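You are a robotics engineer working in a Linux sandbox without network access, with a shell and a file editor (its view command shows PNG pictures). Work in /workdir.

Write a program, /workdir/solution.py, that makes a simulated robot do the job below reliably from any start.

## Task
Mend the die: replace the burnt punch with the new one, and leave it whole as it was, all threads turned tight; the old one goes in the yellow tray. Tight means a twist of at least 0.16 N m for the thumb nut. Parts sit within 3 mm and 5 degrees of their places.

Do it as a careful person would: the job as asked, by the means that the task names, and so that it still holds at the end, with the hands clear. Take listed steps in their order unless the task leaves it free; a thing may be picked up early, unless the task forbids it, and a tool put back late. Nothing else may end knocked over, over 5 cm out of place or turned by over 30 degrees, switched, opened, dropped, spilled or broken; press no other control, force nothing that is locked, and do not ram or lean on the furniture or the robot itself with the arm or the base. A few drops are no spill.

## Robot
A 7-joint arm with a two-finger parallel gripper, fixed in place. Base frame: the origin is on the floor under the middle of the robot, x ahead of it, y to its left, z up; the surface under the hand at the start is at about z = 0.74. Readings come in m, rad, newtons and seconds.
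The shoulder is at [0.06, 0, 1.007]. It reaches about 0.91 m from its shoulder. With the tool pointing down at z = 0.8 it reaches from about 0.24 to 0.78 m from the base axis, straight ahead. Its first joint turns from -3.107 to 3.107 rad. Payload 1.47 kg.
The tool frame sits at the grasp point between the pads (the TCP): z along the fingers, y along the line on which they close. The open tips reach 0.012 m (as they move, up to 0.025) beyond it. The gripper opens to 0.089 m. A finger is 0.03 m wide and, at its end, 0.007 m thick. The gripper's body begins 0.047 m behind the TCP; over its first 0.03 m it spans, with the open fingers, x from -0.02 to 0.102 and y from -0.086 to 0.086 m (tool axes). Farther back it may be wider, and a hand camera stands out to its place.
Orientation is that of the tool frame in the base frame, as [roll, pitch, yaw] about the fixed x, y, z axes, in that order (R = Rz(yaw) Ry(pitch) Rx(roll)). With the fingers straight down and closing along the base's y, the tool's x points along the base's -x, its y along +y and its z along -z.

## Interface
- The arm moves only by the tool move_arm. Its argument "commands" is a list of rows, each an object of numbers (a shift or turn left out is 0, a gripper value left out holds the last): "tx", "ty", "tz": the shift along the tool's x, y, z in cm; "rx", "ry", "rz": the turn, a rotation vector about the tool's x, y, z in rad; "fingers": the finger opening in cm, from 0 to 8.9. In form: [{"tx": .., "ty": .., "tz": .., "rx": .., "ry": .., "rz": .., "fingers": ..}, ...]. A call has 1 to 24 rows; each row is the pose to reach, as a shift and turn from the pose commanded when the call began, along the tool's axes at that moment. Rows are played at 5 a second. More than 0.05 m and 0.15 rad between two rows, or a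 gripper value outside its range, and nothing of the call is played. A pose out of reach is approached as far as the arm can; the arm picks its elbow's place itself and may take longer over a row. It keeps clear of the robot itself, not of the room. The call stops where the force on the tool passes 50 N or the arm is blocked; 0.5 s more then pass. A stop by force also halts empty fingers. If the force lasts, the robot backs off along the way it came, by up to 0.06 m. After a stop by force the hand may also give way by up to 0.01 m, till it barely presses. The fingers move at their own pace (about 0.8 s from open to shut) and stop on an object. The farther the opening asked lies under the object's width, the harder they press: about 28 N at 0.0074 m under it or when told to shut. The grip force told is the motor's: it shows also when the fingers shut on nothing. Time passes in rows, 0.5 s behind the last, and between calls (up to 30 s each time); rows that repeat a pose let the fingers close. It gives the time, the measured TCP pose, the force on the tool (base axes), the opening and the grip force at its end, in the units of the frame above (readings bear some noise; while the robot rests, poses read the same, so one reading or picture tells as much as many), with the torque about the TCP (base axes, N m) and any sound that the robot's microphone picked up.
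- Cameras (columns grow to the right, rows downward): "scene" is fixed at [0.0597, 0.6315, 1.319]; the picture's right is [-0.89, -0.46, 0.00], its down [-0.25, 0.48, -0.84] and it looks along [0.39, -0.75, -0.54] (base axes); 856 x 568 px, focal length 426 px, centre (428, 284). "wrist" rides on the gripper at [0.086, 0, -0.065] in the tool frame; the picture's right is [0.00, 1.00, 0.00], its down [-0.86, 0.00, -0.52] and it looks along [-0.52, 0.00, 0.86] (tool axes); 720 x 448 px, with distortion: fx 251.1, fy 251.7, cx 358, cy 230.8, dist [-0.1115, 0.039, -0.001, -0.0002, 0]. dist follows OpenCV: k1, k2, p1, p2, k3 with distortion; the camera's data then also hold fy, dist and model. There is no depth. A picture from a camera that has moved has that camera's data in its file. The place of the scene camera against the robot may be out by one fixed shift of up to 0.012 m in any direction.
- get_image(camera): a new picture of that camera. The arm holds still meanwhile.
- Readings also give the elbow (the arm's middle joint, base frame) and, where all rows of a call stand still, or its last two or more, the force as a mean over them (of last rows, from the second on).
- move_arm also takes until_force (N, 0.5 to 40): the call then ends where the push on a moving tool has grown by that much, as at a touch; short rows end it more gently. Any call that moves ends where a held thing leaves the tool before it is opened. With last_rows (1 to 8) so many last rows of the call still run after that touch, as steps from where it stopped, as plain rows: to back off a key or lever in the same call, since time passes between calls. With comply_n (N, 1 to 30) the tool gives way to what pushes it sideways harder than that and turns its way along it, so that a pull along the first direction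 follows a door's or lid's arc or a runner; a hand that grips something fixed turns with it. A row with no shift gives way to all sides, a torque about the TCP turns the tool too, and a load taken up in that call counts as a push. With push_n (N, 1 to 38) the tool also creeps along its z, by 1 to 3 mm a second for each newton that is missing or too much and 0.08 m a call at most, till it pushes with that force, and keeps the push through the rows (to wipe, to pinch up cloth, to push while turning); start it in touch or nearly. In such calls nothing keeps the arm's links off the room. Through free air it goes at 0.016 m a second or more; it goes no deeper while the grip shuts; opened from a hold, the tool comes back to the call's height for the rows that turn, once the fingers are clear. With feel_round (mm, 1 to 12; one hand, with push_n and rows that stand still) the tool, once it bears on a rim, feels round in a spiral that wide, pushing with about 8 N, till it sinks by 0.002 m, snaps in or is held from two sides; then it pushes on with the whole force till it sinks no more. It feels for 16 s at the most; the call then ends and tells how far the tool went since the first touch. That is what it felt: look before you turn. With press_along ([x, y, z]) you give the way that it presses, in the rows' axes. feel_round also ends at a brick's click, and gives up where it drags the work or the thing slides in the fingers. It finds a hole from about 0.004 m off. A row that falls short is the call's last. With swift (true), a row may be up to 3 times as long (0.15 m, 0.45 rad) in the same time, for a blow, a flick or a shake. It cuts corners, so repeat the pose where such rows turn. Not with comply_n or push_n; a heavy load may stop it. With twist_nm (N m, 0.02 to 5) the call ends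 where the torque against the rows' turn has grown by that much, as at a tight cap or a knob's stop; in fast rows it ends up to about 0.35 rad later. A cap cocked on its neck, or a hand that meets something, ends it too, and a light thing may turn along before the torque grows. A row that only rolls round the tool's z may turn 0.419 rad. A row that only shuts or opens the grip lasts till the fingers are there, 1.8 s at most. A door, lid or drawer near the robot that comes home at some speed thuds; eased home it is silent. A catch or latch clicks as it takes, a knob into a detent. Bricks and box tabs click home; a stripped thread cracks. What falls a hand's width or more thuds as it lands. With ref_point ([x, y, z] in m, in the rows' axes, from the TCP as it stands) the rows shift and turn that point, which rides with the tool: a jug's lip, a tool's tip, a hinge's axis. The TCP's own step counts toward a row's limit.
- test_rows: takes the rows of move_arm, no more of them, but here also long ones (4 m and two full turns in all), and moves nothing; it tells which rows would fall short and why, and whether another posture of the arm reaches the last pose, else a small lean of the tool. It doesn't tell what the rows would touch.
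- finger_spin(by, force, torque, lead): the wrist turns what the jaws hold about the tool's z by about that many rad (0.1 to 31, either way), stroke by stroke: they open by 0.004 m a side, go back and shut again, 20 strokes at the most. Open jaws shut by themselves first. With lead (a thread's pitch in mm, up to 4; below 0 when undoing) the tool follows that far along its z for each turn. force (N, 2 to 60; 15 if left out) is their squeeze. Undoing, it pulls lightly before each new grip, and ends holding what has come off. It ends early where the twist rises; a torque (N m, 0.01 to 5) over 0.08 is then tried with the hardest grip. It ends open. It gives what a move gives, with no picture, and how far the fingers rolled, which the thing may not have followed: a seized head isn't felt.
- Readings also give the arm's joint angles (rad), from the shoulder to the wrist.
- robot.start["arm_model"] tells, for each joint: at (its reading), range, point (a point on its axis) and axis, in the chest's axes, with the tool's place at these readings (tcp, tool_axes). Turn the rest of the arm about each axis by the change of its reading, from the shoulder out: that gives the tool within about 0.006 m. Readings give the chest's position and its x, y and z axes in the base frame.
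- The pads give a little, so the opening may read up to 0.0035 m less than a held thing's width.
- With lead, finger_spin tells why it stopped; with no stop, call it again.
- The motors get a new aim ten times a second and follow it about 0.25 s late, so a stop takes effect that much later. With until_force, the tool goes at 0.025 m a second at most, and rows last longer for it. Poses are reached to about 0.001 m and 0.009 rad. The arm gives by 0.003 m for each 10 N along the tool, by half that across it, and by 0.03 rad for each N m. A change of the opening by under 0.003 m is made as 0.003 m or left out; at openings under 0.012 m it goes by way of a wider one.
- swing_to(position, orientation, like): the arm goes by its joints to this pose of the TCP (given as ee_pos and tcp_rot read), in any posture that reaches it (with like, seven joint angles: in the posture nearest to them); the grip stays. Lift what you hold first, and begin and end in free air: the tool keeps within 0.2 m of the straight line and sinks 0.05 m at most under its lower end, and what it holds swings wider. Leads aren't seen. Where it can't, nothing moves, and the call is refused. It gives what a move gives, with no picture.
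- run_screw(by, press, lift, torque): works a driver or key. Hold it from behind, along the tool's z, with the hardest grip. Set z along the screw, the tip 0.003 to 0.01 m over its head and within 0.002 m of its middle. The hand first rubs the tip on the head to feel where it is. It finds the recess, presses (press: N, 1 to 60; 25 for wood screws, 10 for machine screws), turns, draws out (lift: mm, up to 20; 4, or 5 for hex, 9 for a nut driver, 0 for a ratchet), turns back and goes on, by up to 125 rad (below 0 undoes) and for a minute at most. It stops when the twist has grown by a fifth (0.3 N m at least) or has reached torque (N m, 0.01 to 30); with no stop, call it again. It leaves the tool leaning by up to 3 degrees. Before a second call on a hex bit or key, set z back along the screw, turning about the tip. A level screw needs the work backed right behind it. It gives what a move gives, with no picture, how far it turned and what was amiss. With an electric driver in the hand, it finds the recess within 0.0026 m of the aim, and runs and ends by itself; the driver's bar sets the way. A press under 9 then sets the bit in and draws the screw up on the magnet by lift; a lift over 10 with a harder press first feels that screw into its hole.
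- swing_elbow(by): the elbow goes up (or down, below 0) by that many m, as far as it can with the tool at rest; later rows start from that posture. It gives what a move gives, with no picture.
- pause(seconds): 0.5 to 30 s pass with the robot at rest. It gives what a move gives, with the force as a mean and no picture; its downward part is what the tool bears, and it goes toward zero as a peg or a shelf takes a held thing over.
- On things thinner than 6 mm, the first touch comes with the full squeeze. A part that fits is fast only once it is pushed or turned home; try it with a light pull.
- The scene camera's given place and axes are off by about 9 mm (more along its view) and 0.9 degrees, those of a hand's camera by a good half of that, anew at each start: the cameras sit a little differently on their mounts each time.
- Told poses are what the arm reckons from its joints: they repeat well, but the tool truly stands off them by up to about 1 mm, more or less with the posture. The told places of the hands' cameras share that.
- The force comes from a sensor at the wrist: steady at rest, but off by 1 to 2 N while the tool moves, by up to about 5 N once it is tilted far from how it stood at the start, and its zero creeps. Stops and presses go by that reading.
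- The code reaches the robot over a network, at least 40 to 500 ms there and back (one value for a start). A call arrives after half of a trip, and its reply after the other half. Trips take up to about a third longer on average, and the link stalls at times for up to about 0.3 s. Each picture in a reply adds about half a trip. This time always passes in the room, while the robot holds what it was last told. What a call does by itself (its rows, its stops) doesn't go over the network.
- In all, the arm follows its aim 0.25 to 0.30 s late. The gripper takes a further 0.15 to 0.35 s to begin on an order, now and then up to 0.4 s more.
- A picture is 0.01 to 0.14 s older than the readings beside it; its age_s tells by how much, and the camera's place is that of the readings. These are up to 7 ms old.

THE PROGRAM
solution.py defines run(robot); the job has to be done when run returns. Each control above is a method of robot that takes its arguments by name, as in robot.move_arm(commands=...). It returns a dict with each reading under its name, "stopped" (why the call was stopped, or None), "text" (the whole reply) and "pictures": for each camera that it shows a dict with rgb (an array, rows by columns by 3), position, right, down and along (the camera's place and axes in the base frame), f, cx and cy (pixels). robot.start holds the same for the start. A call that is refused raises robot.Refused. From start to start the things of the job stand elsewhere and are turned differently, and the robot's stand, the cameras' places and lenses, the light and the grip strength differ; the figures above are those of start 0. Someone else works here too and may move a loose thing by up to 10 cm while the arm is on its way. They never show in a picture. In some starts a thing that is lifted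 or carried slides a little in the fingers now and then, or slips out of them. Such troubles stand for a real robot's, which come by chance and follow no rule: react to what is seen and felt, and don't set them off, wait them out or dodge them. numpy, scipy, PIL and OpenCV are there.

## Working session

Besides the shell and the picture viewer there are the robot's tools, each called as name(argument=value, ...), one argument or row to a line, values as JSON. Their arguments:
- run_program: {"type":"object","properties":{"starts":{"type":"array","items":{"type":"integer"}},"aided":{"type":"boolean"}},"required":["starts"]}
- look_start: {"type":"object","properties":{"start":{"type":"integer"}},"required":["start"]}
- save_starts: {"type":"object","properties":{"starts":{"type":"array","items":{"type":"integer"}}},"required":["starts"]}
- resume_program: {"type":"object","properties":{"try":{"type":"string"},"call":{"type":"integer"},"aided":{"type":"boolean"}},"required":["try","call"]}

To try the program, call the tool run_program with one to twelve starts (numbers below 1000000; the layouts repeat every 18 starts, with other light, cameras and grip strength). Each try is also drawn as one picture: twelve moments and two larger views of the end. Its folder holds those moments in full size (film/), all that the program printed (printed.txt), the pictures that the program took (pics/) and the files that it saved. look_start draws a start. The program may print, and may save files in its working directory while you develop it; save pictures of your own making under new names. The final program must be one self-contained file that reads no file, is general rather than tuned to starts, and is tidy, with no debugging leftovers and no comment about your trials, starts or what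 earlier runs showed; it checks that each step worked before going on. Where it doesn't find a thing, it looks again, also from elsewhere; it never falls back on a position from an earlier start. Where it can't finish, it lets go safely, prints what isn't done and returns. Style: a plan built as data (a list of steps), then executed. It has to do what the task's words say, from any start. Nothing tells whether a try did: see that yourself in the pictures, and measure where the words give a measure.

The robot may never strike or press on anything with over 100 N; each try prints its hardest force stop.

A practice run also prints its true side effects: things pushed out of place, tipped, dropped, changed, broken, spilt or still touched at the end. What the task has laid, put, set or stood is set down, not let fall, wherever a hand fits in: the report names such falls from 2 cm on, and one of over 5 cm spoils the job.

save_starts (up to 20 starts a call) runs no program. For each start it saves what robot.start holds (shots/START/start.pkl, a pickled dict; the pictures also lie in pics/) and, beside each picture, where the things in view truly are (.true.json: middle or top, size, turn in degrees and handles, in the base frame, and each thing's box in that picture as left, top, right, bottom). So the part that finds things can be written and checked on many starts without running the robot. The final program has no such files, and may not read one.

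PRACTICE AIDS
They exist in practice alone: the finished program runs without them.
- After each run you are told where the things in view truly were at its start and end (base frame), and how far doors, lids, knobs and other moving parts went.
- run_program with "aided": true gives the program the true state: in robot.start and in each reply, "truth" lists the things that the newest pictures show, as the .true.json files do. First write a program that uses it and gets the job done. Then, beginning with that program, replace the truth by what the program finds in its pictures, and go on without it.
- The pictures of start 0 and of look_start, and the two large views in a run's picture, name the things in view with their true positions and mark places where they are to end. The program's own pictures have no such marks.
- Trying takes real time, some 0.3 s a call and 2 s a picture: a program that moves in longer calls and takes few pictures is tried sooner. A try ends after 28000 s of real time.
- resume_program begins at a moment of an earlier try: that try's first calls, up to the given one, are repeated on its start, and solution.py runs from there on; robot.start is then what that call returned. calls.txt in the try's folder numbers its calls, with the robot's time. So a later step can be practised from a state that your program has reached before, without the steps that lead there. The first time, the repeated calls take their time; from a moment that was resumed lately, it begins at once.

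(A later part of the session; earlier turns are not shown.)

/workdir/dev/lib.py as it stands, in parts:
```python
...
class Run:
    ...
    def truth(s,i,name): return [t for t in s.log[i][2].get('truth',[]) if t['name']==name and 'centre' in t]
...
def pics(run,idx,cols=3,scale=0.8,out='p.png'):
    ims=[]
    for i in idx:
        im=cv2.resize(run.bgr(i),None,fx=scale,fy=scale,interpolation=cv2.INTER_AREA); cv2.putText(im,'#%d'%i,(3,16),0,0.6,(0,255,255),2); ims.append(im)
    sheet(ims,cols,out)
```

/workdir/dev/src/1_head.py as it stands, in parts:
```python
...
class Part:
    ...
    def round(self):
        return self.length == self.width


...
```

run_program(
  starts=[0,1,2,5,6,12,15,17],
  aided=true,
)

```text
start 0: the program ran to its end; ended at 432 s after 213 calls; force stops 0; side effects: none; picture: runs/016_start0/film.png
truly, at the start (base frame, m): flange pilot middle [0.601, -0.262, 0.775], turned -135.0 degrees; punch plate middle [0.601, -0.262, 0.832], turned -135.0 degrees; black backing bar middle [0.601, -0.262, 0.862], turned -135.0 degrees; blue top plate middle [0.601, -0.262, 0.874], turned -135.0 degrees; silver punch middle [0.634, -0.229, 0.828], turned -135.0 degrees; new punch middle [0.488, -0.432, 0.769], turned 18.0 degrees; die anvil middle [0.634, -0.229, 0.771], turned -135.0 degrees; die spring middle [0.663, -0.2, 0.797], turned -135.0 degrees; die anvil middle [0.568, -0.294, 0.771], turned -135.0 degrees; die spring middle [0.539, -0.324, 0.797], turned -135.0 degrees; thumb nut middle [0.663, -0.2, 0.891], turned -135.0 degrees; thumb nut middle [0.539, -0.324, 0.891], turned -135.0 degrees; burnt punch middle [0.568, -0.294, 0.828], turned -135.0 degrees; tape measure middle [0.304, -0.276,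 0.773], turned -136.0 degrees; green solenoid valve middle [0.258, -0.506, 0.765], turned -133.0 degrees; blue solenoid valve middle [0.208, -0.555, 0.765], turned -138.0 degrees
truly, at the end (base frame, m): flange pilot middle [0.601, -0.262, 0.775], turned -135.0 degrees; punch plate middle [0.601, -0.262, 0.832], turned -135.0 degrees; black backing bar middle [0.432, -0.093, 0.745], turned -135.0 degrees; blue top plate middle [0.496, -0.156, 0.747], turned -135.0 degrees; silver punch middle [0.634, -0.229, 0.828], turned -135.0 degrees; new punch middle [0.488, -0.432, 0.769], turned 18.0 degrees; die anvil middle [0.634, -0.229, 0.771], turned -135.0 degrees; die spring middle [0.663, -0.2, 0.797], turned -135.0 degrees; die anvil middle [0.568, -0.294, 0.771], turned -135.0 degrees; die spring middle [0.539, -0.324, 0.797], turned -135.0 degrees; thumb nut middle [0.552, 0.028, 0.749], turned 45.0 degrees; thumb nut middle [0.609, -0.028, 0.749], turned 54.0 degrees; burnt punch middle [0.832, -0.213, 0.773], turned 165.0 degrees; yellow tray top [0.831, -0.213, 0.744], turned -137.0 degrees; leaflet middle [0.647, -0.492, 0.873], turned -132.0 degrees; tape measure middle [0.304, -0.276, 0.773], turned -136.0 degrees
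the arm was stopped on its way; not done: put the new punch in, put the backing bar back, put the top plate back, screw the first thumb nut tight, screw the second thumb nut tight, withdraw

start 1: the program ran to its end; ended at 566 s after 237 calls; force stops 0; side effects: none; picture: runs/016_start1/film.png
truly, at the start (base frame, m): flange pilot middle [0.71, 0.04, 0.775], turned -90.0 degrees; punch plate middle [0.71, 0.04, 0.832], turned -90.0 degrees; black backing bar middle [0.71, 0.04, 0.862], turned -90.0 degrees; blue top plate middle [0.71, 0.04, 0.874], turned -90.0 degrees; silver punch middle [0.71, 0.086, 0.828], turned -90.0 degrees; new punch middle [0.783, -0.155, 0.769], turned -48.0 degrees; die anvil middle [0.71, 0.086, 0.771], turned -90.0 degrees; die spring middle [0.71, 0.128, 0.797], turned -90.0 degrees; die anvil middle [0.71, -0.006, 0.771], turned -90.0 degrees; die spring middle [0.71, -0.048, 0.797], turned -90.0 degrees; thumb nut middle [0.71, 0.128, 0.891], turned -90.0 degrees; thumb nut middle [0.71, -0.048, 0.891], turned -90.0 degrees; burnt punch middle [0.71, -0.006, 0.828], turned -90.0 degrees; yellow tray top [0.645, 0.259, 0.744], turned -66.0 degrees; tape measure middle [0.51, -0.18, 0.773], turned -91.0 degrees; yellow tray middle [0.645, 0.259, 0.757], turned -66.0 degrees
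truly, at the end (base frame, m): flange pilot middle [0.71, 0.04, 0.775], turned -90.0 degrees; punch plate middle [0.71, 0.04, 0.832], turned -90.0 degrees; black backing bar middle [0.469, 0.04, 0.745], turned -95.0 degrees; blue top plate middle [0.561, 0.041, 0.747], turned -90.0 degrees; silver punch middle [0.71, 0.086, 0.828], turned -90.0 degrees; new punch middle [0.711, -0.006, 0.828], turned 82.0 degrees; die anvil middle [0.71, 0.086, 0.771], turned -90.0 degrees; die spring middle [0.71, 0.128, 0.797], turned -90.0 degrees; die anvil middle [0.71, -0.006, 0.771], turned -90.0 degrees; die spring middle [0.71, -0.048, 0.797], turned -90.0 degrees; thumb nut middle [0.465, 0.211, 0.749], turned 98.0 degrees; thumb nut middle [0.546, 0.211, 0.749], turned 120.0 degrees; burnt punch middle [0.646, 0.26, 0.773], turned -164.0 degrees; yellow tray top [0.645, 0.259, 0.744], turned -66.0 degrees; tape measure middle [0.51, -0.18, 0.773], turned -91.0 degrees; yellow tray middle [0.645, 0.259, 0.757], turned -66.0 degrees
the backing bar slipped out of the fingers; not done: put the backing bar back, put the top plate back, screw the first thumb nut tight, screw the second thumb nut tight, withdraw

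start 2: the program ran to its end; ended at 57 s after 23 calls; force stops 0; side effects: none; picture: runs/016_start2/film.png
truly, at the start (base frame, m): flange pilot middle [0.61, 0.24, 0.775], turned -90.0 degrees; punch plate middle [0.61, 0.24, 0.832], turned -90.0 degrees; black backing bar middle [0.61, 0.24, 0.862], turned -90.0 degrees; blue top plate middle [0.61, 0.24, 0.874], turned -90.0 degrees; silver punch middle [0.61, 0.286, 0.828], turned -90.0 degrees; new punch middle [0.497, -0.005, 0.769], turned -99.0 degrees; die anvil middle [0.61, 0.286, 0.771], turned -90.0 degrees; die spring middle [0.61, 0.328, 0.797], turned -90.0 degrees; die anvil middle [0.61, 0.194, 0.771], turned -90.0 degrees; die spring middle [0.61, 0.152, 0.797], turned -90.0 degrees; thumb nut middle [0.61, 0.328, 0.891], turned -90.0 degrees; thumb nut middle [0.61, 0.152, 0.891], turned -90.0 degrees; burnt punch middle [0.61, 0.194, 0.828], turned -90.0 degrees; yellow tray top [0.598, 0.518, 0.744], turned -64.0 degrees
truly, at the end (base frame, m): flange pilot middle [0.61, 0.24, 0.775], turned -90.0 degrees; punch plate middle [0.61, 0.24, 0.832], turned -90.0 degrees; black backing bar middle [0.61, 0.24, 0.862], turned -90.0 degrees; blue top plate middle [0.61, 0.24, 0.874], turned -90.0 degrees; silver punch middle [0.61, 0.286, 0.828], turned -90.0 degrees; new punch middle [0.497, -0.005, 0.769], turned -99.0 degrees; die anvil middle [0.61, 0.286, 0.771], turned -90.0 degrees; die spring middle [0.61, 0.328, 0.797], turned -90.0 degrees; die anvil middle [0.61, 0.194, 0.771], turned -90.0 degrees; die spring middle [0.61, 0.152, 0.797], turned -90.0 degrees; thumb nut middle [0.61, 0.328, 0.891], turned -90.0 degrees; thumb nut middle [0.61, 0.152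, 0.891], turned -90.0 degrees; burnt punch middle [0.61, 0.194, 0.828], turned -90.0 degrees; yellow tray top [0.598, 0.518, 0.744], turned -64.0 degrees; leaflet middle [0.85, 0.335, 0.873], turned -84.0 degrees; tape measure middle [0.41, 0.02, 0.773], turned -91.0 degrees
the thumb nuts were not seen well enough; not done: calibrate the camera, find the new punch, find the tray, take off the first thumb nut, take off the second thumb nut, take off the top plate, take off the backing bar, find the burnt punch, put the burnt punch in the tray, put the new punch in, put the backing bar back, put the top plate back, screw the first thumb nut tight, screw the second thumb nut tight, withdraw

start 5: the program ran to its end; ended at 470 s after 216 calls; force stops 0; side effects: none; picture: runs/016_start5/film.png
truly, at the start (base frame, m): flange pilot middle [0.601, -0.403, 0.775], turned -135.0 degrees; punch plate middle [0.601, -0.403, 0.832], turned -135.0 degrees; black backing bar middle [0.601, -0.403, 0.862], turned -135.0 degrees; blue top plate middle [0.601, -0.403, 0.874], turned -135.0 degrees; silver punch middle [0.633, -0.371, 0.828], turned -135.0 degrees; new punch middle [0.546, -0.592, 0.769], turned 6.0 degrees; die anvil middle [0.633, -0.371, 0.771], turned -135.0 degrees; die spring middle [0.663, -0.341, 0.797], turned -135.0 degrees; die anvil middle [0.568, -0.436, 0.771], turned -135.0 degrees; die spring middle [0.539, -0.465, 0.797], turned -135.0 degrees; thumb nut middle [0.663, -0.341, 0.891], turned -135.0 degrees; thumb nut middle [0.539, -0.465, 0.891], turned -135.0 degrees; burnt punch middle [0.568, -0.436, 0.828], turned -135.0 degrees; yellow tray top [0.726, -0.206, 0.744], turned -128.0 degrees; tape measure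 middle [0.304, -0.417, 0.773], turned -136.0 degrees; green solenoid valve middle [0.258, -0.647, 0.765], turned -133.0 degrees
truly, at the end (base frame, m): flange pilot middle [0.601, -0.403, 0.775], turned -135.0 degrees; punch plate middle [0.601, -0.403, 0.832], turned -135.0 degrees; black backing bar middle [0.431, -0.234, 0.745], turned -135.0 degrees; blue top plate middle [0.496, -0.297, 0.747], turned -135.0 degrees; silver punch middle [0.633, -0.371, 0.828], turned -135.0 degrees; new punch middle [0.567, -0.569, 0.75], turned -34.0 degrees; die anvil middle [0.633, -0.371, 0.771], turned -135.0 degrees; die spring middle [0.663, -0.341, 0.797], turned -135.0 degrees; die anvil middle [0.568, -0.436, 0.771], turned -135.0 degrees; die spring middle [0.539, -0.465, 0.797], turned -135.0 degrees; thumb nut middle [0.551, -0.113, 0.749], turned 55.0 degrees; thumb nut middle [0.608, -0.17, 0.749], turned 68.0 degrees; burnt punch middle [0.726, -0.206, 0.773], turned 163.0 degrees; yellow tray top [0.726, -0.206, 0.744], turned -128.0 degrees; orange solenoid valve middle [0.336, -0.725, 0.765], turned -131.0 degrees; leaflet middle [0.818, -0.577, 0.873], turned -145.0 degrees
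the new punch slipped out of the fingers; not done: put the new punch in, put the backing bar back, put the top plate back, screw the first thumb nut tight, screw the second thumb nut tight, withdraw

start 6: the program ran to its end; ended at 742 s after 372 calls; force stops 0; side effects: none; picture: runs/016_start6/film.png
truly, at the start (base frame, m): flange pilot middle [0.601, -0.403, 0.775], turned -135.0 degrees; punch plate middle [0.601, -0.403, 0.832], turned -135.0 degrees; black backing bar middle [0.601, -0.403, 0.862], turned -135.0 degrees; blue top plate middle [0.601, -0.403, 0.874], turned -135.0 degrees; silver punch middle [0.633, -0.371, 0.828], turned -135.0 degrees; new punch middle [0.471, -0.408, 0.769], turned 11.0 degrees; die anvil middle [0.633, -0.371, 0.771], turned -135.0 degrees; die spring middle [0.663, -0.341, 0.797], turned -135.0 degrees; die anvil middle [0.568, -0.436, 0.771], turned -135.0 degrees; die spring middle [0.539, -0.465, 0.797], turned -135.0 degrees; thumb nut middle [0.663, -0.341, 0.891], turned -135.0 degrees; thumb nut middle [0.539, -0.465, 0.891], turned -135.0 degrees; burnt punch middle [0.568, -0.436, 0.828], turned -135.0 degrees; yellow tray top [0.827, -0.279, 0.744], turned -137.0 degrees; tape measure middle [0.304, -0.417, 0.773], turned -136.0 degrees
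truly, at the end (base frame, m): flange pilot middle [0.601, -0.403, 0.775], turned -135.0 degrees; punch plate middle [0.601, -0.403, 0.832], turned -135.0 degrees; black backing bar middle [0.601, -0.404, 0.862], turned -135.0 degrees; blue top plate middle [0.602, -0.403, 0.874], turned -135.0 degrees; silver punch middle [0.633, -0.371, 0.828], turned -135.0 degrees; new punch middle [0.569, -0.436, 0.828], turned -109.0 degrees; die anvil middle [0.633, -0.371, 0.771], turned -135.0 degrees; die spring middle [0.663, -0.341, 0.797], turned -135.0 degrees; die anvil middle [0.568, -0.436, 0.771], turned -135.0 degrees; die spring middle [0.539, -0.465, 0.797], turned -135.0 degrees; thumb nut middle [0.663, -0.341, 0.891], turned 36.0 degrees; thumb nut middle [0.539, -0.465, 0.891], turned 35.0 degrees; burnt punch middle [0.827, -0.281, 0.773], turned 160.0 degrees; yellow tray top [0.827, -0.279, 0.744], turned -137.0 degrees; tape measure middle [0.304, -0.417, 0.773], turned -136.0 degrees; yellow tray middle [0.827, -0.279, 0.757], turned -137.0 degrees
The die is mended.

start 12: the program ran to its end; ended at 576 s after 252 calls; force stops 0; side effects: none; picture: runs/016_start12/film.png
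truly, at the start (base frame, m): flange pilot middle [0.61, 0.09, 0.775], turned -90.0 degrees; punch plate middle [0.61, 0.09, 0.832], turned -90.0 degrees; black backing bar middle [0.61, 0.09, 0.862], turned -90.0 degrees; blue top plate middle [0.61, 0.09, 0.874], turned -90.0 degrees; silver punch middle [0.61, 0.136, 0.828], turned -90.0 degrees; new punch middle [0.482, 0.154, 0.769], turned 135.0 degrees; die anvil middle [0.61, 0.136, 0.771], turned -90.0 degrees; die spring middle [0.61, 0.178, 0.797], turned -90.0 degrees; die anvil middle [0.61, 0.044, 0.771], turned -90.0 degrees; die spring middle [0.61, 0.002, 0.797], turned -90.0 degrees; thumb nut middle [0.61, 0.178, 0.891], turned -90.0 degrees; thumb nut middle [0.61, 0.002, 0.891], turned -90.0 degrees; burnt punch middle [0.61, 0.044, 0.828], turned -90.0 degrees; yellow tray top [0.543, 0.329, 0.744], turned -86.0 degrees; yellow tray middle [0.543, 0.329, 0.757], turned -86.0 degrees
truly, at the end (base frame, m): flange pilot middle [0.61, 0.09, 0.775], turned -90.0 degrees; punch plate middle [0.61, 0.09, 0.832], turned -90.0 degrees; black backing bar middle [0.3, 0.17, 0.745], turned -90.0 degrees; blue top plate middle [0.395, 0.09, 0.747], turned -90.0 degrees; silver punch middle [0.61, 0.136, 0.828], turned -90.0 degrees; new punch middle [0.61, 0.044, 0.828], turned 75.0 degrees; die anvil middle [0.61, 0.136, 0.771], turned -90.0 degrees; die spring middle [0.61, 0.178, 0.797], turned -90.0 degrees; die anvil middle [0.61, 0.044, 0.771], turned -90.0 degrees; die spring middle [0.61, 0.002, 0.797], turned -90.0 degrees; thumb nut middle [0.365, 0.31, 0.749], turned 96.0 degrees; thumb nut middle [0.435, 0.26, 0.749], turned 116.0 degrees; burnt punch middle [0.544, 0.33, 0.773],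 turned -146.0 degrees; yellow tray top [0.543, 0.329, 0.744], turned -86.0 degrees; yellow tray middle [0.543, 0.329, 0.757], turned -86.0 degrees; leaflet middle [0.885, 0.212, 0.873], turned -84.0 degrees
the backing bar was not found; not done: put the backing bar back, put the top plate back, screw the first thumb nut tight, screw the second thumb nut tight, withdraw

start 15: the program ran to its end; ended at 447 s after 210 calls; force stops 0; side effects: none; picture: runs/016_start15/film.png
truly, at the start (base frame, m): flange pilot middle [0.636, -0.368, 0.775], turned -135.0 degrees; punch plate middle [0.636, -0.368, 0.832], turned -135.0 degrees; black backing bar middle [0.636, -0.368, 0.862], turned -135.0 degrees; blue top plate middle [0.636, -0.368, 0.874], turned -135.0 degrees; silver punch middle [0.669, -0.335, 0.828], turned -135.0 degrees; new punch middle [0.423, -0.492, 0.769], turned 71.0 degrees; die anvil middle [0.669, -0.335, 0.771], turned -135.0 degrees; die spring middle [0.699, -0.306, 0.797], turned -135.0 degrees; die anvil middle [0.604, -0.4, 0.771], turned -135.0 degrees; die spring middle [0.574, -0.43, 0.797], turned -135.0 degrees; thumb nut middle [0.699, -0.306, 0.891], turned -135.0 degrees; thumb nut middle [0.574, -0.43, 0.891], turned -135.0 degrees; burnt punch middle [0.604, -0.4, 0.828], turned -135.0 degrees; yellow tray top [0.745, -0.148, 0.744], turned -159.0 degrees; tape measure middle [0.339, -0.382, 0.773], turned -136.0 degrees
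truly, at the end (base frame, m): flange pilot middle [0.636, -0.368, 0.775], turned -135.0 degrees; punch plate middle [0.636, -0.368, 0.832], turned -135.0 degrees; black backing bar middle [0.463, -0.195, 0.745], turned -135.0 degrees; blue top plate middle [0.53, -0.262, 0.747], turned -135.0 degrees; silver punch middle [0.669, -0.335, 0.828], turned -135.0 degrees; new punch middle [0.423, -0.492, 0.769], turned 71.0 degrees; die anvil middle [0.669, -0.335, 0.771], turned -135.0 degrees; die spring middle [0.699, -0.306, 0.797], turned -135.0 degrees; die anvil middle [0.604, -0.4, 0.771], turned -135.0 degrees; die spring middle [0.574, -0.43, 0.797], turned -135.0 degrees; thumb nut middle [0.56, -0.049, 0.749], turned 31.0 degrees; thumb nut middle [0.608, -0.114, 0.749], turned 54.0 degrees; burnt punch middle [0.745, -0.149, 0.773], turned 168.0 degrees; tape measure middle [0.339, -0.382, 0.773], turned -136.0 degrees; green solenoid valve middle [0.293, -0.612, 0.765], turned -133.0 degrees; orange solenoid valve middle [0.371, -0.69, 0.765], turned -131.0 degrees
the new punch is not where it was; not done: put the new punch in, put the backing bar back, put the top plate back, screw the first thumb nut tight, screw the second thumb nut tight, withdraw

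start 17: the program ran to its end; ended at 469 s after 242 calls; force stops 0; side effects: none; picture: runs/016_start17/film.png
truly, at the start (base frame, m): flange pilot middle [0.61, 0.24, 0.775], turned -90.0 degrees; punch plate middle [0.61, 0.24, 0.832], turned -90.0 degrees; black backing bar middle [0.61, 0.24, 0.862], turned -90.0 degrees; blue top plate middle [0.61, 0.24, 0.874], turned -90.0 degrees; silver punch middle [0.61, 0.286, 0.828], turned -90.0 degrees; new punch middle [0.551, 0.189, 0.769], turned -37.0 degrees; die anvil middle [0.61, 0.286, 0.771], turned -90.0 degrees; die spring middle [0.61, 0.328, 0.797], turned -90.0 degrees; die anvil middle [0.61, 0.194, 0.771], turned -90.0 degrees; die spring middle [0.61, 0.152, 0.797], turned -90.0 degrees; thumb nut middle [0.61, 0.328, 0.891], turned -90.0 degrees; thumb nut middle [0.61, 0.152, 0.891], turned -90.0 degrees; burnt punch middle [0.61, 0.194, 0.828], turned -90.0 degrees; yellow tray top [0.554, 0.482, 0.744], turned -125.0 degrees; tape measure middle [0.41, 0.02, 0.773], turned -91.0 degrees; green solenoid valve middle [0.54, -0.175, 0.765], turned -88.0 degrees
truly, at the end (base frame, m): flange pilot middle [0.61, 0.24, 0.775], turned -90.0 degrees; punch plate middle [0.61, 0.24, 0.832], turned -90.0 degrees; black backing bar middle [0.364, 0.242, 0.745], turned -90.0 degrees; blue top plate middle [0.46, 0.24, 0.747], turned -90.0 degrees; silver punch middle [0.61, 0.286, 0.828], turned -90.0 degrees; new punch middle [0.61, 0.195, 0.828], turned -112.0 degrees; die anvil middle [0.61, 0.286, 0.771], turned -90.0 degrees; die spring middle [0.61, 0.328, 0.797], turned -90.0 degrees; die anvil middle [0.61, 0.194, 0.771], turned -90.0 degrees; die spring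 middle [0.61, 0.152, 0.797], turned -90.0 degrees; thumb nut middle [0.349, 0.412, 0.749], turned 85.0 degrees; thumb nut middle [0.435, 0.411, 0.749], turned 98.0 degrees; burnt punch middle [0.553, 0.483, 0.773], turned -135.0 degrees; yellow tray top [0.554, 0.482, 0.744], turned -125.0 degrees; leaflet middle [0.8, 0.125, 0.873], turned -90.0 degrees; yellow tray middle [0.554, 0.482, 0.757], turned -125.0 degrees
the backing bar was not found; not done: put the backing bar back, put the top plate back, screw the first thumb nut tight, screw the second thumb nut tight, withdraw
```

```bash
cd /workdir; for s in 0 1 2 5 6 12 15 17; do tail -1 runs/016_start$s/notes.txt; done; cut -c1-170 runs/016_start6/notes.txt
```

```text
[ 431 #214] real time 499
[ 565 #238] real time 575
[  54 #24] real time 117
[ 470 #217] real time 536
[ 742 #373] real time 772
[ 573 #253] real time 627
[ 446 #211] real time 491
[ 468 #243] real time 528
[   0 #1] == find the die
[  19 #5] == feel its height
[  27 #8] == calibrate the camera
[  47 #23] calib [  2.2  -2.5 -13.5   9.7   1.6  -2.7   0.5 -11.6   0.4 -11.6] res [-0.1 -0.2 -0.2 -0.   0.1  0.1 -0.   0.  -0.1 -0.1  0.3 -0.1  0.   0.1 -0.   0.2 -0.1 -
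[  47 #23] == find the new punch
[  56 #26]    confirm new punch [ 0.4713 -0.4077  0.7404] met 1.00
[  61 #28]    confirm new punch [ 0.4714 -0.4079  0.7404] met 1.00
[  61 #28] == find the tray
[  73 #33]    confirm yellow tray [ 0.8257 -0.2794  0.7404] met 0.63
[  79 #35]    confirm yellow tray [ 0.8271 -0.2795  0.7404] met 0.96
[  79 #35] == take off the first thumb nut
[  83 #37] park thumb nut [0.17 0.16 0.  ] room 0.047
[  95 #43]    grip on stud thumb nut [-3.8 -0.1 -3.5] -0.4 met 1.00 op 0.0319
[ 179 #80] strokes 8 pitch 0.0 [-1.035, 0.808, 0.473, 1.063, -0.346, 1.34, -2.494]
[ 179 #81]    grip lifted thumb nut [-4.8  0.  -4.4] -0.1 met 1.00 op 0.0316
[ 186 #85]    grip down thumb nut [-3.8 -0.  -3.6] -0.5 met 1.00 op 0.0316
[ 190 #87]    set down at 0.2 mm
[ 193 #89] == take off the second thumb nut
[ 198 #92] park thumb nut [0.17 0.24 0.  ] room 0.045
[ 210 #98]    grip on stud thumb nut [-5.2 -0.  -4.5] 0.2 met 0.86 op 0.0313
[ 292 #135] strokes 8 pitch 0.0 [-0.745, 0.963, 0.55, 0.808, -0.447, 1.445, -2.494]
[ 292 #136]    grip lifted thumb nut [-3.7  0.1 -4.2] -1.6 met 0.97 op 0.0319
[ 300 #140]    grip down thumb nut [-3.3  0.1 -3.6] -0.8 met 1.00 op 0.0319
[ 304 #142]    set down at 0.4 mm
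[ 307 #144] == take off the top plate
[ 312 #147] park top plate [0.   0.16 0.  ] room 0.046
[ 322 #153]    grip taken top plate [-0.4 -0.2 -0.8] 0.2 met 1.00 op 0.048
[ 325 #155]    grip lifted top plate [-0.4 -0.2 -0.7] 0.2 met 0.99 op 0.048
[ 331 #159]    grip down top plate [-0.4 -0.2 -0.8] 0.3 met 0.99 op 0.048
[ 334 #161]    set down at 0.4 mm
[ 338 #163] == take off the backing bar
[ 343 #166] park backing bar [0.   0.25 0.  ] room 0.045
[ 354 #172]    grip taken backing bar [-0.1 -0.  -0.6] -0.2 met 0.69 op 0.0319
[ 356 #174]    grip lifted backing bar [-0.1 -0.  -0.5] 0.1 met 0.66 op 0.0319
[ 362 #178]    grip down backing bar [-0.1 -0.1 -0.2] -0.1 met 0.72 op 0.0319
[ 366 #180]    set down at -0.1 mm
[ 369 #182] == find the burnt punch
[ 375 #185] shade [np.float32(52.556416), np.float32(228.21545)]
[ 375 #185] == put the burnt punch in the tray
[ 378 #187]    confirm yellow tray [ 0.8272 -0.2797  0.7404] met 0.96
[ 378 #187]    confirm yellow tray [ 0.8272 -0.2797  0.7404] met 0.96
[ 378 #187] old punch pitch 0.45 cost 0.90
[ 389 #193]    grip taken burnt punch [-11.5  -0.5  16.8] 18.8 met 0.76 op 0.022
[ 392 #195]    grip lifted burnt punch [ 2.3 -0.3  3.9] -0.9 met 0.88 op 0.022
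[ 399 #199]    grip down burnt punch [-0.9 -0.3  2.1] 1.6 met 0.75 op 0.022
[ 403 #201]    set down at -0.1 mm
[ 406 #203] == put the new punch in
[ 411 #206]    confirm new punch [ 0.4713 -0.4078  0.7404] met 1.00
[ 411 #206]    confirm new punch [ 0.4713 -0.4078  0.7404] met 1.00
[ 411 #206] take new punch cost 0.30 roll 2.62 lean [ 0. -0.  0.]
[ 420 #210]    confirm new punch [ 0.4712 -0.4076  0.7404] met 0.91
[ 425 #214]    grip taken new punch [-5.8 -0.1 -4.9] -0.2 met 1.00 op 0.022
[ 428 #216]    grip lifted new punch [-6.5 -0.  -5.2] 0.2 met 1.00 op 0.022
[ 440 #221]    grip die new punch [-5.8 -0.1 -5.2] -0.6 met 1.00 op 0.022
[ 447 #223]    home at 0.3 mm [ 0.4 -0.4  0.3]
[ 450 #225] == put the backing bar back
[ 455 #228]    confirm backing bar [ 0.4242 -0.2269  0.7404] met 0.74
[ 455 #228]    confirm backing bar [ 0.4242 -0.2269  0.7404] met 0.74
[ 455 #228] take backing bar cost 0.14 roll -1.35 lean [-0. -0. -0.]
[ 462 #231]    confirm backing bar [ 0.4243 -0.2266  0.7404] met 0.78
[ 468 #235]    grip taken backing bar [-0.4 -0.2  0. ] -0.1 met 0.67 op 0.0319
[ 470 #237]    grip lifted backing bar [-0.5 -0.3 -0.1] -0.3 met 0.70 op 0.0319
[ 476 #241]    grip die backing bar [-0.4 -0.2 -0.4] 0.2 met 0.64 op 0.0319
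[ 483 #243]    home at -0.0 mm [ 0.5 -0.1 -0. ]
[ 486 #245] == put the top plate back
[ 491 #248]    confirm top plate [ 0.4874 -0.2908  0.7404] met 1.00
[ 491 #248]    confirm top plate [ 0.4874 -0.2908  0.7404] met 1.00
[ 491 #248] take top plate cost 0.12 roll -1.39 lean [-0. -0. -0.]
[ 498 #251]    confirm top plate [ 0.4874 -0.2913  0.7404] met 1.00
[ 505 #255]    grip taken top plate [ 0.4 -0.  -0.1] -0.0 met 1.00 op 0.048
[ 507 #257]    grip lifted top plate [ 0.4 -0.  -0.1] -0.0 met 1.00 op 0.048
[ 513 #261]    grip die top plate [ 0.5  0.  -0.1] 0.0 met 1.00 op 0.048
[ 517 #262]    home at -0.4 mm [ 0.3 -0.6 -0.4]
[ 521 #264] == screw the first thumb nut tight
[ 525 #267]    confirm thumb nut [ 0.6084 -0.1704  0.7404] met 0.86
[ 525 #267]    confirm thumb nut [ 0.6084 -0.1704  0.7404] met 0.86
[ 525 #267] take thumb nut cost 0.00 roll -0.04 lean [-0.  0.  0.]
[ 529 #270]    confirm thumb nut [ 0.6084 -0.1701  0.7404] met 0.91
[ 534 #274]    grip taken thumb nut [-4.7  0.1 -3.4] -0.3 met 1.00 op 0.0316
[ 537 #276]    grip lifted thumb nut [-4.9  0.1 -3.6] -0.2 met 1.00 op 0.0316
[ 543 #280]    grip die thumb nut [-4.4  0.1 -3.2] -0.2 met 1.00 op 0.0316
[ 546 #281]    stud at 7.2 [-0.  -0.1  7.2]
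[ 618 #311] ran down 35.4 rad, rise 0.0 twist -0.22012956817430948
[ 626 #315]    twist 0.42
[ 628 #317] == screw the second thumb nut tight
[ 632 #319]    confirm thumb nut [ 0.5518 -0.1135  0.7404] met 0.81
[ 632 #319]    confirm thumb nut [ 0.5518 -0.1135  0.7404] met 0.81
[ 632 #319] take thumb nut cost 0.00 roll 0.04 lean [-0.  0.  0.]
[ 635 #322]    confirm thumb nut [ 0.5518 -0.1134  0.7404] met 0.88
[ 641 #326]    grip taken thumb nut [-4.4  0.1 -3.8] -0.0 met 1.00 op 0.0319
[ 644 #328]    grip lifted thumb nut [-4.4  0.1 -3.8] -0.1 met 1.00 op 0.0319
[ 650 #332]    grip die thumb nut [-4.5  0.2 -3.9] -0.0 met 1.00 op 0.0319
[ 652 #333]    stud at 7.4 [0.1 0.2 7.4]
[ 727 #363] ran down 35.9 rad, rise 0.0 twist -0.029878389593138613
[ 734 #367]    twist 0.20
[ 736 #368]    twist 0.25
[ 737 #369]    twist 0.31
[ 740 #371] == withdraw
[ 742 #373] real time 772
```

```bash
cd /workdir; for s in 0 1 5 12 15 17; do echo "--- $s"; grep -E "STOP|grip|strokes" runs/016_start$s/notes.txt | grep -v burnt | cut -c1-150 | awk '{$1=$1};1' | sed 's/thumb nut/nut/; s/backing bar/bar/; s/top plate/plate/; s/grip //' | tr '\n' ';' | cut -c1-1700; echo; tail -4 runs/016_start$s/notes.txt | cut -c1-200; done
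```

```text
--- 0
[ 110 #49] on stud nut [-4.4 0.7 -3.9] -0.6 met 1.00 op 0.0316;[ 192 #86] strokes 8 pitch 0.0 [-1.0, 0.436, 0.489, 1.649, -0.225, 1.108, -2.505];[ 192 #87] lifted nut [-3.3 0.5 -3.3] -1.8 met 1.00 op 0.0316;[ 200 #91] down nut [-3.5 0.4 -3.1] -0.6 met 1.00 op 0.0316;[ 224 #104] on stud nut [-6. 0.4 -3.8] 3.0 met 0.69 op 0.0316;[ 307 #141] strokes 8 pitch 0.0 [-0.92, 0.831, 0.969, 1.288, -0.675, 1.351, -2.302];[ 307 #142] lifted nut [-3.7 0.4 -3.5] -0.6 met 1.00 op 0.0319;[ 315 #146] down nut [-3.3 0.4 -3.1] -0.5 met 1.00 op 0.0319;[ 338 #159] taken plate [-0.3 -0.1 -0.7] -0.1 met 0.97 op 0.048;[ 340 #161] lifted plate [-0.3 -0.1 -0.8] -0.1 met 0.98 op 0.048;[ 346 #165] down plate [-0.3 -0.1 -0.7] -0.1 met 0.98 op 0.048;[ 369 #178] taken bar [-0.6 0.2 -1.1] 0.1 met 0.75 op 0.0319;[ 372 #180] lifted bar [-0.7 0.2 -0.4] 0.1 met 0.66 op 0.0319;[ 378 #184] down bar [-0.6 0.2 -0.4] 0.0 met 0.74 op 0.0319;

[ 428 #212]    confirm new punch [ 0.4883 -0.4319  0.74  ] met 1.00
[ 428 #212]    confirm new punch [ 0.4883 -0.4319  0.74  ] met 1.00
[ 428 #212] take new punch cost 0.11 roll 1.30 lean [0. 0. 0.]
[ 431 #214] real time 499
--- 1
[ 114 #43] on stud nut [-2.9 0.2 -3.5] -1.6 met 1.00 op 0.0315;[ 212 #80] strokes 8 pitch 0.0 [-0.037, 0.684, -0.058, 1.199, 0.037, 1.257, -2.667];[ 212 #81] lifted nut [-3.9 0.1 -3.9] -0.3 met 1.00 op 0.0319;[ 220 #85] down nut [-3.6 0.1 -3.6] -0.2 met 1.00 op 0.0319;[ 250 #98] on stud nut [-3.3 -0. -3.3] -1.4 met 1.00 op 0.0315;[ 348 #135] strokes 8 pitch 0.0 [-0.094, 0.787, 0.499, 1.107, -0.36, 1.326, -2.478];[ 348 #136] lifted nut [-4.4 0.1 -3.6] 0.3 met 0.92 op 0.0315;[ 357 #140] down nut [-3.9 0.2 -3.2] -0.1 met 1.00 op 0.0315;[ 386 #153] taken plate [-0.3 0.4 -0.6] 0.1 met 0.95 op 0.0481;[ 389 #155] lifted plate [-0.3 0.3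 -0.6] 0.1 met 0.96 op 0.0481;[ 397 #159] down plate [ 0.2 0.3 -0.5] 0.2 met 0.94 op 0.0481;[ 425 #172] taken bar [-0.7 0.4 -1.3] -0.2 met 0.67 op 0.0319;[ 428 #174] lifted bar [-0.3 0.4 -1.4] -0.2 met 0.67 op 0.0319;[ 436 #178] down bar [-1.1 0.3 -0.7] -0.3 met 0.66 op 0.0319;[ 509 #213] taken new punch [-5.5 0.2 -5.6] 0.2 met 1.00 op 0.0221;[ 513 #215] lifted new punch [-5.9 0.2 -5.6] 0.6 met 1.00 op 0.0221;[ 525 #220] die new punch [-5.6 0.1 -5.7] 0.1 met 0.96 op 0.0216;[ 559 #234] taken bar [-0.2 0.3 -0.2] -0.2 met 0.67 op 0.0319;[ 562 #236] lifted bar [-0.1 0.3 -0.4] -0.2 met 0.69 op 0.0319;[ 565 #237] STOP stopped in row 6: the held thing left the tool; the commanded pose is now the measured one;

[ 559 #234]    grip taken backing bar [-0.2  0.3 -0.2] -0.2 met 0.67 op 0.0319
[ 562 #236]    grip lifted backing bar [-0.1  0.3 -0.4] -0.2 met 0.69 op 0.0319
[ 565 #237] STOP stopped in row 6: the held thing left the tool; the commanded pose is now the measured one
[ 565 #238] real time 575
--- 5
[ 107 #45] on stud nut [-4.6 -0.5 -3.7] -0.2 met 0.95 op 0.032;[ 198 #82] strokes 8 pitch 0.0 [-1.169, 0.894, 0.766, 1.031, -0.578, 1.41, -2.4];[ 198 #83] lifted nut [-3.9 -0.3 -3.6] -0.7 met 1.00 op 0.0316;[ 205 #87] down nut [-3.5 -0.3 -3.1] -0.3 met 1.00 op 0.0316;[ 231 #100] on stud nut [-4.2 -0.1 -3. ] -0.2 met 1.00 op 0.0309;[ 322 #137] strokes 8 pitch 0.0 [-0.815, 0.998, 0.745, 0.815, -0.614, 1.478, -2.433];[ 322 #138] lifted nut [-3.4 -0.2 -3.6] -1.8 met 1.00 op 0.032;[ 330 #142] down nut [-3.4 -0.3 -3.6] -0.8 met 1.00 op 0.0316;[ 356 #155] taken plate [ 0.2 -0.2 -0.7] -0.1 met 1.00 op 0.0479;[ 359 #157] lifted plate [ 0.1 -0.2 -0.7] -0.1 met 1.00 op 0.0479;[ 365 #161] down plate [ 0.2 -0.2 -0.7] -0.0 met 0.97 op 0.0479;[ 391 #174] taken bar [-0. -0.3 -1.1] 0.1 met 0.76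 op 0.032;[ 394 #176] lifted bar [-1.1 -0.3 -0.7] 0.7 met 0.73 op 0.032;[ 400 #180] down bar [-0.3 -0.3 -0.4] 0.4 met 0.81 op 0.032;[ 467 #215] taken new punch [-8.6 -0.4 -6.2] 3.1 met 0.94 op 0.0221;[ 470 #216] STOP stopped in row 6: the held thing left the tool; the commanded pose is now the measured one;

[ 460 #211]    confirm new punch [ 0.5461 -0.5923  0.7416] met 0.89
[ 467 #215]    grip taken new punch [-8.6 -0.4 -6.2] 3.1 met 0.94 op 0.0221
[ 470 #216] STOP stopped in row 6: the held thing left the tool; the commanded pose is now the measured one
[ 470 #217] real time 536
--- 12
[ 134 #55] on stud nut [-3.4 0.6 -4.2] -0.2 met 1.00 op 0.0321;[ 227 #92] strokes 8 pitch 0.0 [-0.291, 0.318, 0.333, 1.785, -0.119, 1.058, -2.567];[ 227 #93] lifted nut [-5. 0.3 -5.2] -0.1 met 1.00 op 0.0321;[ 235 #97] down nut [-3.6 0.3 -4. ] -0.4 met 1.00 op 0.0321;[ 263 #110] on stud nut [-4.9 0.3 -4.2] 0.5 met 1.00 op 0.0309;[ 357 #147] strokes 8 pitch 0.0 [-0.616, 0.883, 1.349, 1.595, -0.874, 1.381, -2.129];[ 357 #148] lifted nut [-5.4 0.3 -3.9] 1.6 met 0.94 op 0.0315;[ 365 #152] down nut [-4. 0.3 -3.2] -0.4 met 1.00 op 0.0315;[ 392 #165] taken plate [0.3 0.3 0. ] 0.1 met 0.97 op 0.048;[ 395 #167] lifted plate [0.3 0.4 0. ] 0.2 met 0.98 op 0.048;[ 402 #171] down plate [0.3 0.3 0.1] 0.2 met 0.98 op 0.048;[ 429 #184] taken bar [0.4 0.3 0.3] -0.1 met 0.71 op 0.0321;[ 432 #186] lifted bar [0.5 0.3 0.2] -0.0 met 0.69 op 0.0321;[ 440 #190] down bar [0.4 0.3 0.5] -0.6 met 0.72 op 0.0321;[ 512 #226] taken new punch [-5.3 0.3 -4.8] -1.0 met 1.00 op 0.0216;[ 515 #228] lifted new punch [-5.8 0.3 -4.7] -0.4 met 1.00 op 0.0216;[ 524 #232] die new punch [-6.6 0.3 -5.3] -0.3 met 1.00 op 0.0216;

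[ 559 #246]    confirm backing bar [0.8009 0.1721 0.7399] met 0.28
[ 565 #248]    confirm backing bar [ 0.2153 -0.1069  0.7399] met 0.24
[ 573 #252]    confirm backing bar [0.808  0.0946 0.7399] met 0.18
[ 573 #253] real time 627
--- 15
[ 104 #44] on stud nut [-4.8 0.2 -3.7] -0.4 met 0.97 op 0.0319;[ 192 #81] strokes 8 pitch 0.0 [-1.175, 0.986, 1.0, 1.011, -0.785, 1.482, -2.33];[ 192 #82] lifted nut [-4.9 0.4 -4.3] -0.8 met 1.00 op 0.0316;[ 199 #86] down nut [-4.3 0.3 -3.7] -0.4 met 1.00 op 0.0316;[ 225 #99] on stud nut [-4.7 0.5 -3.4] -0.2 met 1.00 op 0.0312;[ 314 #136] strokes 8 pitch 0.05 [-0.742, 1.037, 0.778, 0.77, -0.663, 1.449, -2.433];[ 314 #137] lifted nut [-4. 0.6 -4.2] -1.4 met 1.00 op 0.0312;[ 322 #141] down nut [-4. 0.6 -3.9] -0.5 met 1.00 op 0.0312;[ 347 #154] taken plate [-0.4 0.4 -0.2] 0.1 met 1.00 op 0.048;[ 350 #156] lifted plate [-0.1 0.5 -0.1] 0.2 met 1.00 op 0.048;[ 356 #160] down plate [-0. 0.4 -0. ] 0.3 met 0.96 op 0.048;[ 380 #173] taken bar [-0.5 -0. -1.1] -0.3 met 0.68 op 0.0319;[ 384 #175] lifted bar [-1.3 0. -0.2] 0.2 met 0.61 op 0.0319;[ 390 #179] down bar [-0.8 -0. 0.1] -0.1 met 0.66 op 0.0319;

[ 442 #207]    confirm new punch [ 0.4227 -0.4921  0.7404] met 1.00
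[ 442 #207] take new punch cost 0.48 roll 0.11 lean [-0.  0.  0.]
[ 446 #210]    confirm new punch [ 0.4229 -0.4924  0.7404] met 1.00
[ 446 #211] real time 491
--- 17
[ 94 #44] on stud nut [-3.4 -0.3 -4.9] -1.0 met 0.95 op 0.0313;[ 175 #81] strokes 8 pitch 0.0 [-2.396, -0.426, 2.576, 1.679, 0.248, 1.108, -2.812];[ 175 #82] lifted nut [-4.2 -0.1 -5.6] -0.6 met 0.95 op 0.0316;[ 182 #86] down nut [-4.1 -0.1 -5.2] 0.1 met 1.00 op 0.0316;[ 206 #99] on stud nut [-4.6 -0.1 -5.2] -0.2 met 1.00 op 0.032;[ 288 #136] strokes 8 pitch 0.0 [-2.244, -0.695, 2.595, 1.278, 0.354, 1.264, -2.836];[ 288 #137] lifted nut [-4.1 -0. -5.2] -0.7 met 0.98 op 0.032;[ 295 #141] down nut [-4.1 -0.1 -5. ] -0.0 met 1.00 op 0.032;[ 316 #154] taken plate [-0.8 -0.3 -2.1] 0.1 met 1.00 op 0.0479;[ 319 #156] lifted plate [-0.8 -0.3 -2. ] 0.3 met 0.99 op 0.0479;[ 325 #160] down plate [-0.8 -0.3 -2. ] 0.2 met 0.99 op 0.0479;[ 346 #173] taken bar [ 0.2 -0.1 -3. ] -0.5 met 0.72 op 0.032;[ 349 #175] lifted bar [ 0.2 -0.1 -2.4] -0.1 met 0.65 op 0.032;[ 355 #179] down bar [ 0.1 -0.1 -2.1] -0.1 met 0.72 op 0.032;[ 415 #215] taken new punch [-8.8 0. -4.7] -0.6 met 0.89 op 0.0219;[ 417 #217] lifted new punch [-6.2 0.1 -4. ] -1.7 met 1.00 op 0.0219;[ 424 #221] die new punch [-8.7 -0.1 -4.4] 0.2 met 1.00 op 0.0219;

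[ 461 #238]    confirm backing bar [0.2136 0.258  0.7403] met 0.21
[ 461 #238]    confirm backing bar [0.2151 0.0283 0.7403] met 0.30
[ 468 #242]    confirm backing bar [0.8975 0.0874 0.7403] met 0.15
[ 468 #243] real time 528
```

```bash
cd /workdir/dev; cat >> lib.py <<'E'
def calls(r,a,b,text=False):
    for i in range(a,min(b,len(r.log))):
        n,kw,k=r.log[i]
        if n=='get_image': print(i,'pic'); continue
        rows=kw.get('commands',[]); last=rows[-1] if rows else {}
        print(i,n,len(rows),'last',np.round([last.get(x,0) for x in('tx','ty','tz','rx','ry','rz')],2),{a:b for a,b in kw.items() if a!='commands'},'t',k['time'],k['ee_pos'],k['tcp_rot'],'F',k['ft_force'],'op',k['opening'],k['joint angles'],(k['stopped'] or '')[:60])
        if text: print('      ',' | '.join(l for l in k['text'].split('\n') if not l.startswith(('chest','elbow','time','ee_pos','tcp_rot','ft_f','wrist_t','opening','finger_f','joint a'))))
E
python - <<'E'
from lib import *
r=Run('016_start0'); calls(r,208,214,True)
print(); r=Run('016_start17'); calls(r,1,12,True); print(re.search('calib .*',r.txt).group(0))
print(); r=Run('016_start5'); calls(r,209,217); print(r.truth(214,'new punch'),r.truth(216,'new punch'))
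print(); r=Run('016_start1'); calls(r,233,238); print(r.truth(237,'black backing bar'))
r=Run('016_start2'); pics(r,r.pics[:9])
E
```

```text
208 move_arm 4 last [ 1.2   0.   -3.29 -0.   -0.   -0.  ] {} t 422.5 [0.8251, -0.2111, 0.8504] [3.142, -0.353, -0.271] F [-0.8, -0.4, 0.1] op 0.036 [-3.051, -1.461, 1.656, 0.667, 1.543, 1.269, -0.318] 
       joints allow a turn about the tool's z of: [3.316, -2.618]
209 move_arm 4 last [ 2.98  0.   -8.15  0.    0.05  0.  ] {} t 424.0 [0.8254, -0.2115, 0.9366] [3.141, -0.4, -0.27] F [-0.7, -0.4, 0.1] op 0.036 [-3.065, -1.344, 1.623, 0.635, 1.51, 1.339, -0.3] 
       joints allow a turn about the tool's z of: [3.316, -2.618]
210 move_arm 14 last [-30.86  26.   -14.55  -0.1   -0.39   0.51] {} t 427.5 [0.4276, -0.3707, 0.9502] [-3.136, 0.003, -0.79] F [0.1, -0.3, 0.0] op 0.0701 [-2.82, -1.183, 1.367, 1.763, 1.152, 1.688, -0.716] 
       joints allow a turn about the tool's z of: [3.84, -2.793]
211 pic
212 move_arm 15 last [ 8.62 -0.02  1.3  -0.    0.    1.3 ] {} t 431.3 [0.482, -0.4239, 0.9391] [3.14, -0.005, -1.941] F [-0.1, -0.2, 0.3] op 0.0418 [-3.06, -1.141, 1.559, 1.431, 1.141, 1.637, 0.574] 
       out of reach, approached as far as the arm can: row 12 (row 12: joint 1 at its end (1 is at the shoulder); short by 0.003 m and 0.052 rad) | joints allow a turn about the tool's z of: [2.443, -3.665]
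213 pic

1 move_arm 20 last [-6.5  18.48 -0.11  0.   -0.   -2.23] {} t 11.3 [0.4882, 0.0775, 1.0597] [3.138, 0.0, -0.911] F [-0.2, 0.2, -0.1] op 0.07 [-1.161, -0.421, 1.114, 1.918, 0.377, 1.431, 0.77] 
       joints allow a turn about the tool's z of: [2.793, -4.014]
2 move_arm 13 last [-6.18 -9.51 -0.06 -0.    0.   -1.29] {} t 14.5 [0.5267, 0.1841, 1.06] [-3.14, 0.002, 0.375] F [-0.5, 0.3, -0.1] op 0.07 [-0.827, 0.281, 1.374, 1.674, -0.278, 1.419, 0.206] 
       joints allow a turn about the tool's z of: [2.967, -3.84]
3 pic
4 swing_elbow 0 last [0 0 0 0 0 0] {'by': 0.15} t 20.8 [0.526, 0.184, 1.0597] [-3.141, 0.002, 0.375] F [-0.1, 0.1, 0.0] op 0.07 [-0.749, 0.201, 1.241, 1.681, -0.192, 1.4, 0.145] 
       out of reach, approached as far as the arm can: row 1
5 move_arm 14 last [ 8.9  -2.48 12.3  -0.    0.   -1.18] {} t 24.2 [0.5996, 0.2403, 0.9373] [3.142, 0.003, 1.55] F [-0.6, 0.2, 0.2] op 0.018 [-0.372, 0.726, 1.115, 1.515, -0.665, 1.321, -0.737] 
       joints allow a turn about the tool's z of: [4.014, -2.443]
6 move_arm 3 last [-0.01  0.02  1.62 -0.    0.   -0.  ] {} t 25.4 [0.6002, 0.2398, 0.9207] [3.142, 0.003, 1.548] F [-0.2, 0.2, 0.1] op 0.018 [-0.37, 0.74, 1.1, 1.541, -0.679, 1.286, -0.728] 
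       joints allow a turn about the tool's z of: [4.014, -2.443]
7 move_arm 18 last [ 0.    0.    3.48 -0.    0.   -0.  ] {'until_force': 4} t 27.9 [0.6007, 0.2396, 0.9063] [3.142, 0.003, 1.548] F [-0.3, 0.1, 0.5] op 0.018 [-0.368, 0.752, 1.084, 1.562, -0.691, 1.255, -0.721] stopped in row 9: the force on the tool changed by as much a
       joints allow a turn about the tool's z of: [4.189, -2.443] | stopped in row 9: the force on the tool changed by as much as was asked; the commanded pose now lies on the row's line, as far along as the tool got
8 move_arm 3 last [-0.  -0.  -3.1 -0.  -0.   0. ] {} t 29.1 [0.6004, 0.2396, 0.938] [3.142, 0.003, 1.548] F [-0.1, 0.5, -0.2] op 0.018 [-0.367, 0.717, 1.101, 1.515, -0.653, 1.316, -0.744] 
       joints allow a turn about the tool's z of: [4.014, -2.443]
9 move_arm 3 last [ 0.22 -0.03 -0.27 -0.    0.   -0.  ] {} t 30.8 [0.5999, 0.2421, 0.9405] [-3.141, -0.003, 1.555] F [-0.2, 0.3, 0.1] op 0.0704 [-0.367, 0.716, 1.107, 1.511, -0.648, 1.316, -0.75] 
       joints allow a turn about the tool's z of: [4.014, -2.443]
10 pic
11 move_arm 5 last [-5.8   0.   -6.99 -0.   -0.    0.  ] {} t 32.9 [0.5989, 0.1836, 1.0099] [-3.141, -0.003, 1.555] F [-0.2, 0.3, 0.0] op 0.0704 [-0.524, 0.593, 1.178, 1.482, -0.546, 1.429, -0.888] 
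       joints allow a turn about the tool's z of: [4.189, -2.443]
calib [  3.4  -3.7  -6.1  12.1   9.6  -6.5  -0.2 -11.1  -0.4  -7.9] res [-0.   0.  -0.1  0.2  0.4  0.2 -0.2  0.2 -0.2 -0.2  0.   0.  -0.1 -0.1  0.2  0.   0.1 -0.1  0.1 -0.2] n 10 [[0.6094, 0.1517, 0.9003], [0.6095, 0.3275, 0.9003]] gap 0.17580058268151122

209 move_arm 4 last [-2.31  0.    8.34  0.   -0.02 -0.  ] {} t 460.2 [0.5426, -0.5888, 0.8518] [-3.14, -0.249, -0.789] F [0.4, 0.2, -0.2] op 0.0422 [-1.127, 1.091, 0.532, 0.86, -0.508, 1.038, 0.082] 
210 pic
211 move_arm 3 last [ 0.03  0.01  0.01 -0.    0.   -0.  ] {} t 462.1 [0.5426, -0.5889, 0.8518] [-3.14, -0.249, -0.789] F [0.4, 0.1, -0.2] op 0.0422 [-1.127, 1.093, 0.532, 0.86, -0.508, 1.038, 0.082] 
212 move_arm 11 last [-0.99  0.    3.9   0.    0.   -0.  ] {'until_force': 5} t 465.1 [0.543, -0.5896, 0.8114] [-3.14, -0.251, -0.789] F [0.7, 0.0, -0.2] op 0.0422 [-1.145, 1.15, 0.559, 0.883, -0.565, 0.974, 0.106] 
213 move_arm 2 last [0. 0. 0. 0. 0. 0.] {} t 467.2 [0.5431, -0.5895, 0.8115] [-3.14, -0.251, -0.789] F [0.5, 0.1, -0.2] op 0.0221 [-1.145, 1.15, 0.557, 0.885, -0.565, 0.974, 0.106] 
214 pic
215 move_arm 6 last [ 0.74 -0.   -2.91 -0.    0.   -0.  ] {} t 469.8 [0.5431, -0.5893, 0.8417] [-3.14, -0.251, -0.789] F [0.3, 0.1, -0.4] op 0.0 [-1.141, 1.112, 0.562, 0.866, -0.545, 1.026, 0.096] stopped in row 6: the held thing left the tool; the commande
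216 pic
[{'name': 'new punch', 'centre': [0.546, -0.592, 0.769], 'size': [0.022, 0.022, 0.058], 'yaw': 6.0, 'tilt': 0, 'foot_top_z': [0.74, 0.798]}] [{'name': 'new punch', 'centre': [0.567, -0.569, 0.75], 'size': [0.022, 0.022, 0.058], 'yaw': -34.0, 'tilt': 84, 'foot_top_z': [0.731, 0.768]}]

233 pic
234 move_arm 6 last [ 0. -0. -3. -0. -0. -0.] {} t 561.9 [0.47, 0.0395, 0.7966] [-3.14, 0.0, 1.567] F [0.0, 0.2, -4.9] op 0.0319 [-0.559, 0.154, 0.642, 2.452, -0.169, 0.574, -1.346] 
235 pic
236 move_arm 7 last [  0.    -0.01 -14.5   -0.     0.     0.  ] {} t 565.0 [0.4701, 0.0401, 0.9401] [-3.142, 0.0, 1.567] F [0.0, -0.1, 0.0] op 0.0 [-0.55, -0.197, 0.62, 2.292, 0.134, 1.014, -1.578] stopped in row 6: the held thing left the tool; the commande
237 pic
[{'name': 'black backing bar', 'centre': [0.469, 0.04, 0.745], 'size': [0.216, 0.032, 0.01], 'yaw': -95.0, 'tilt': 0, 'foot_top_z': [0.74, 0.75]}]
```

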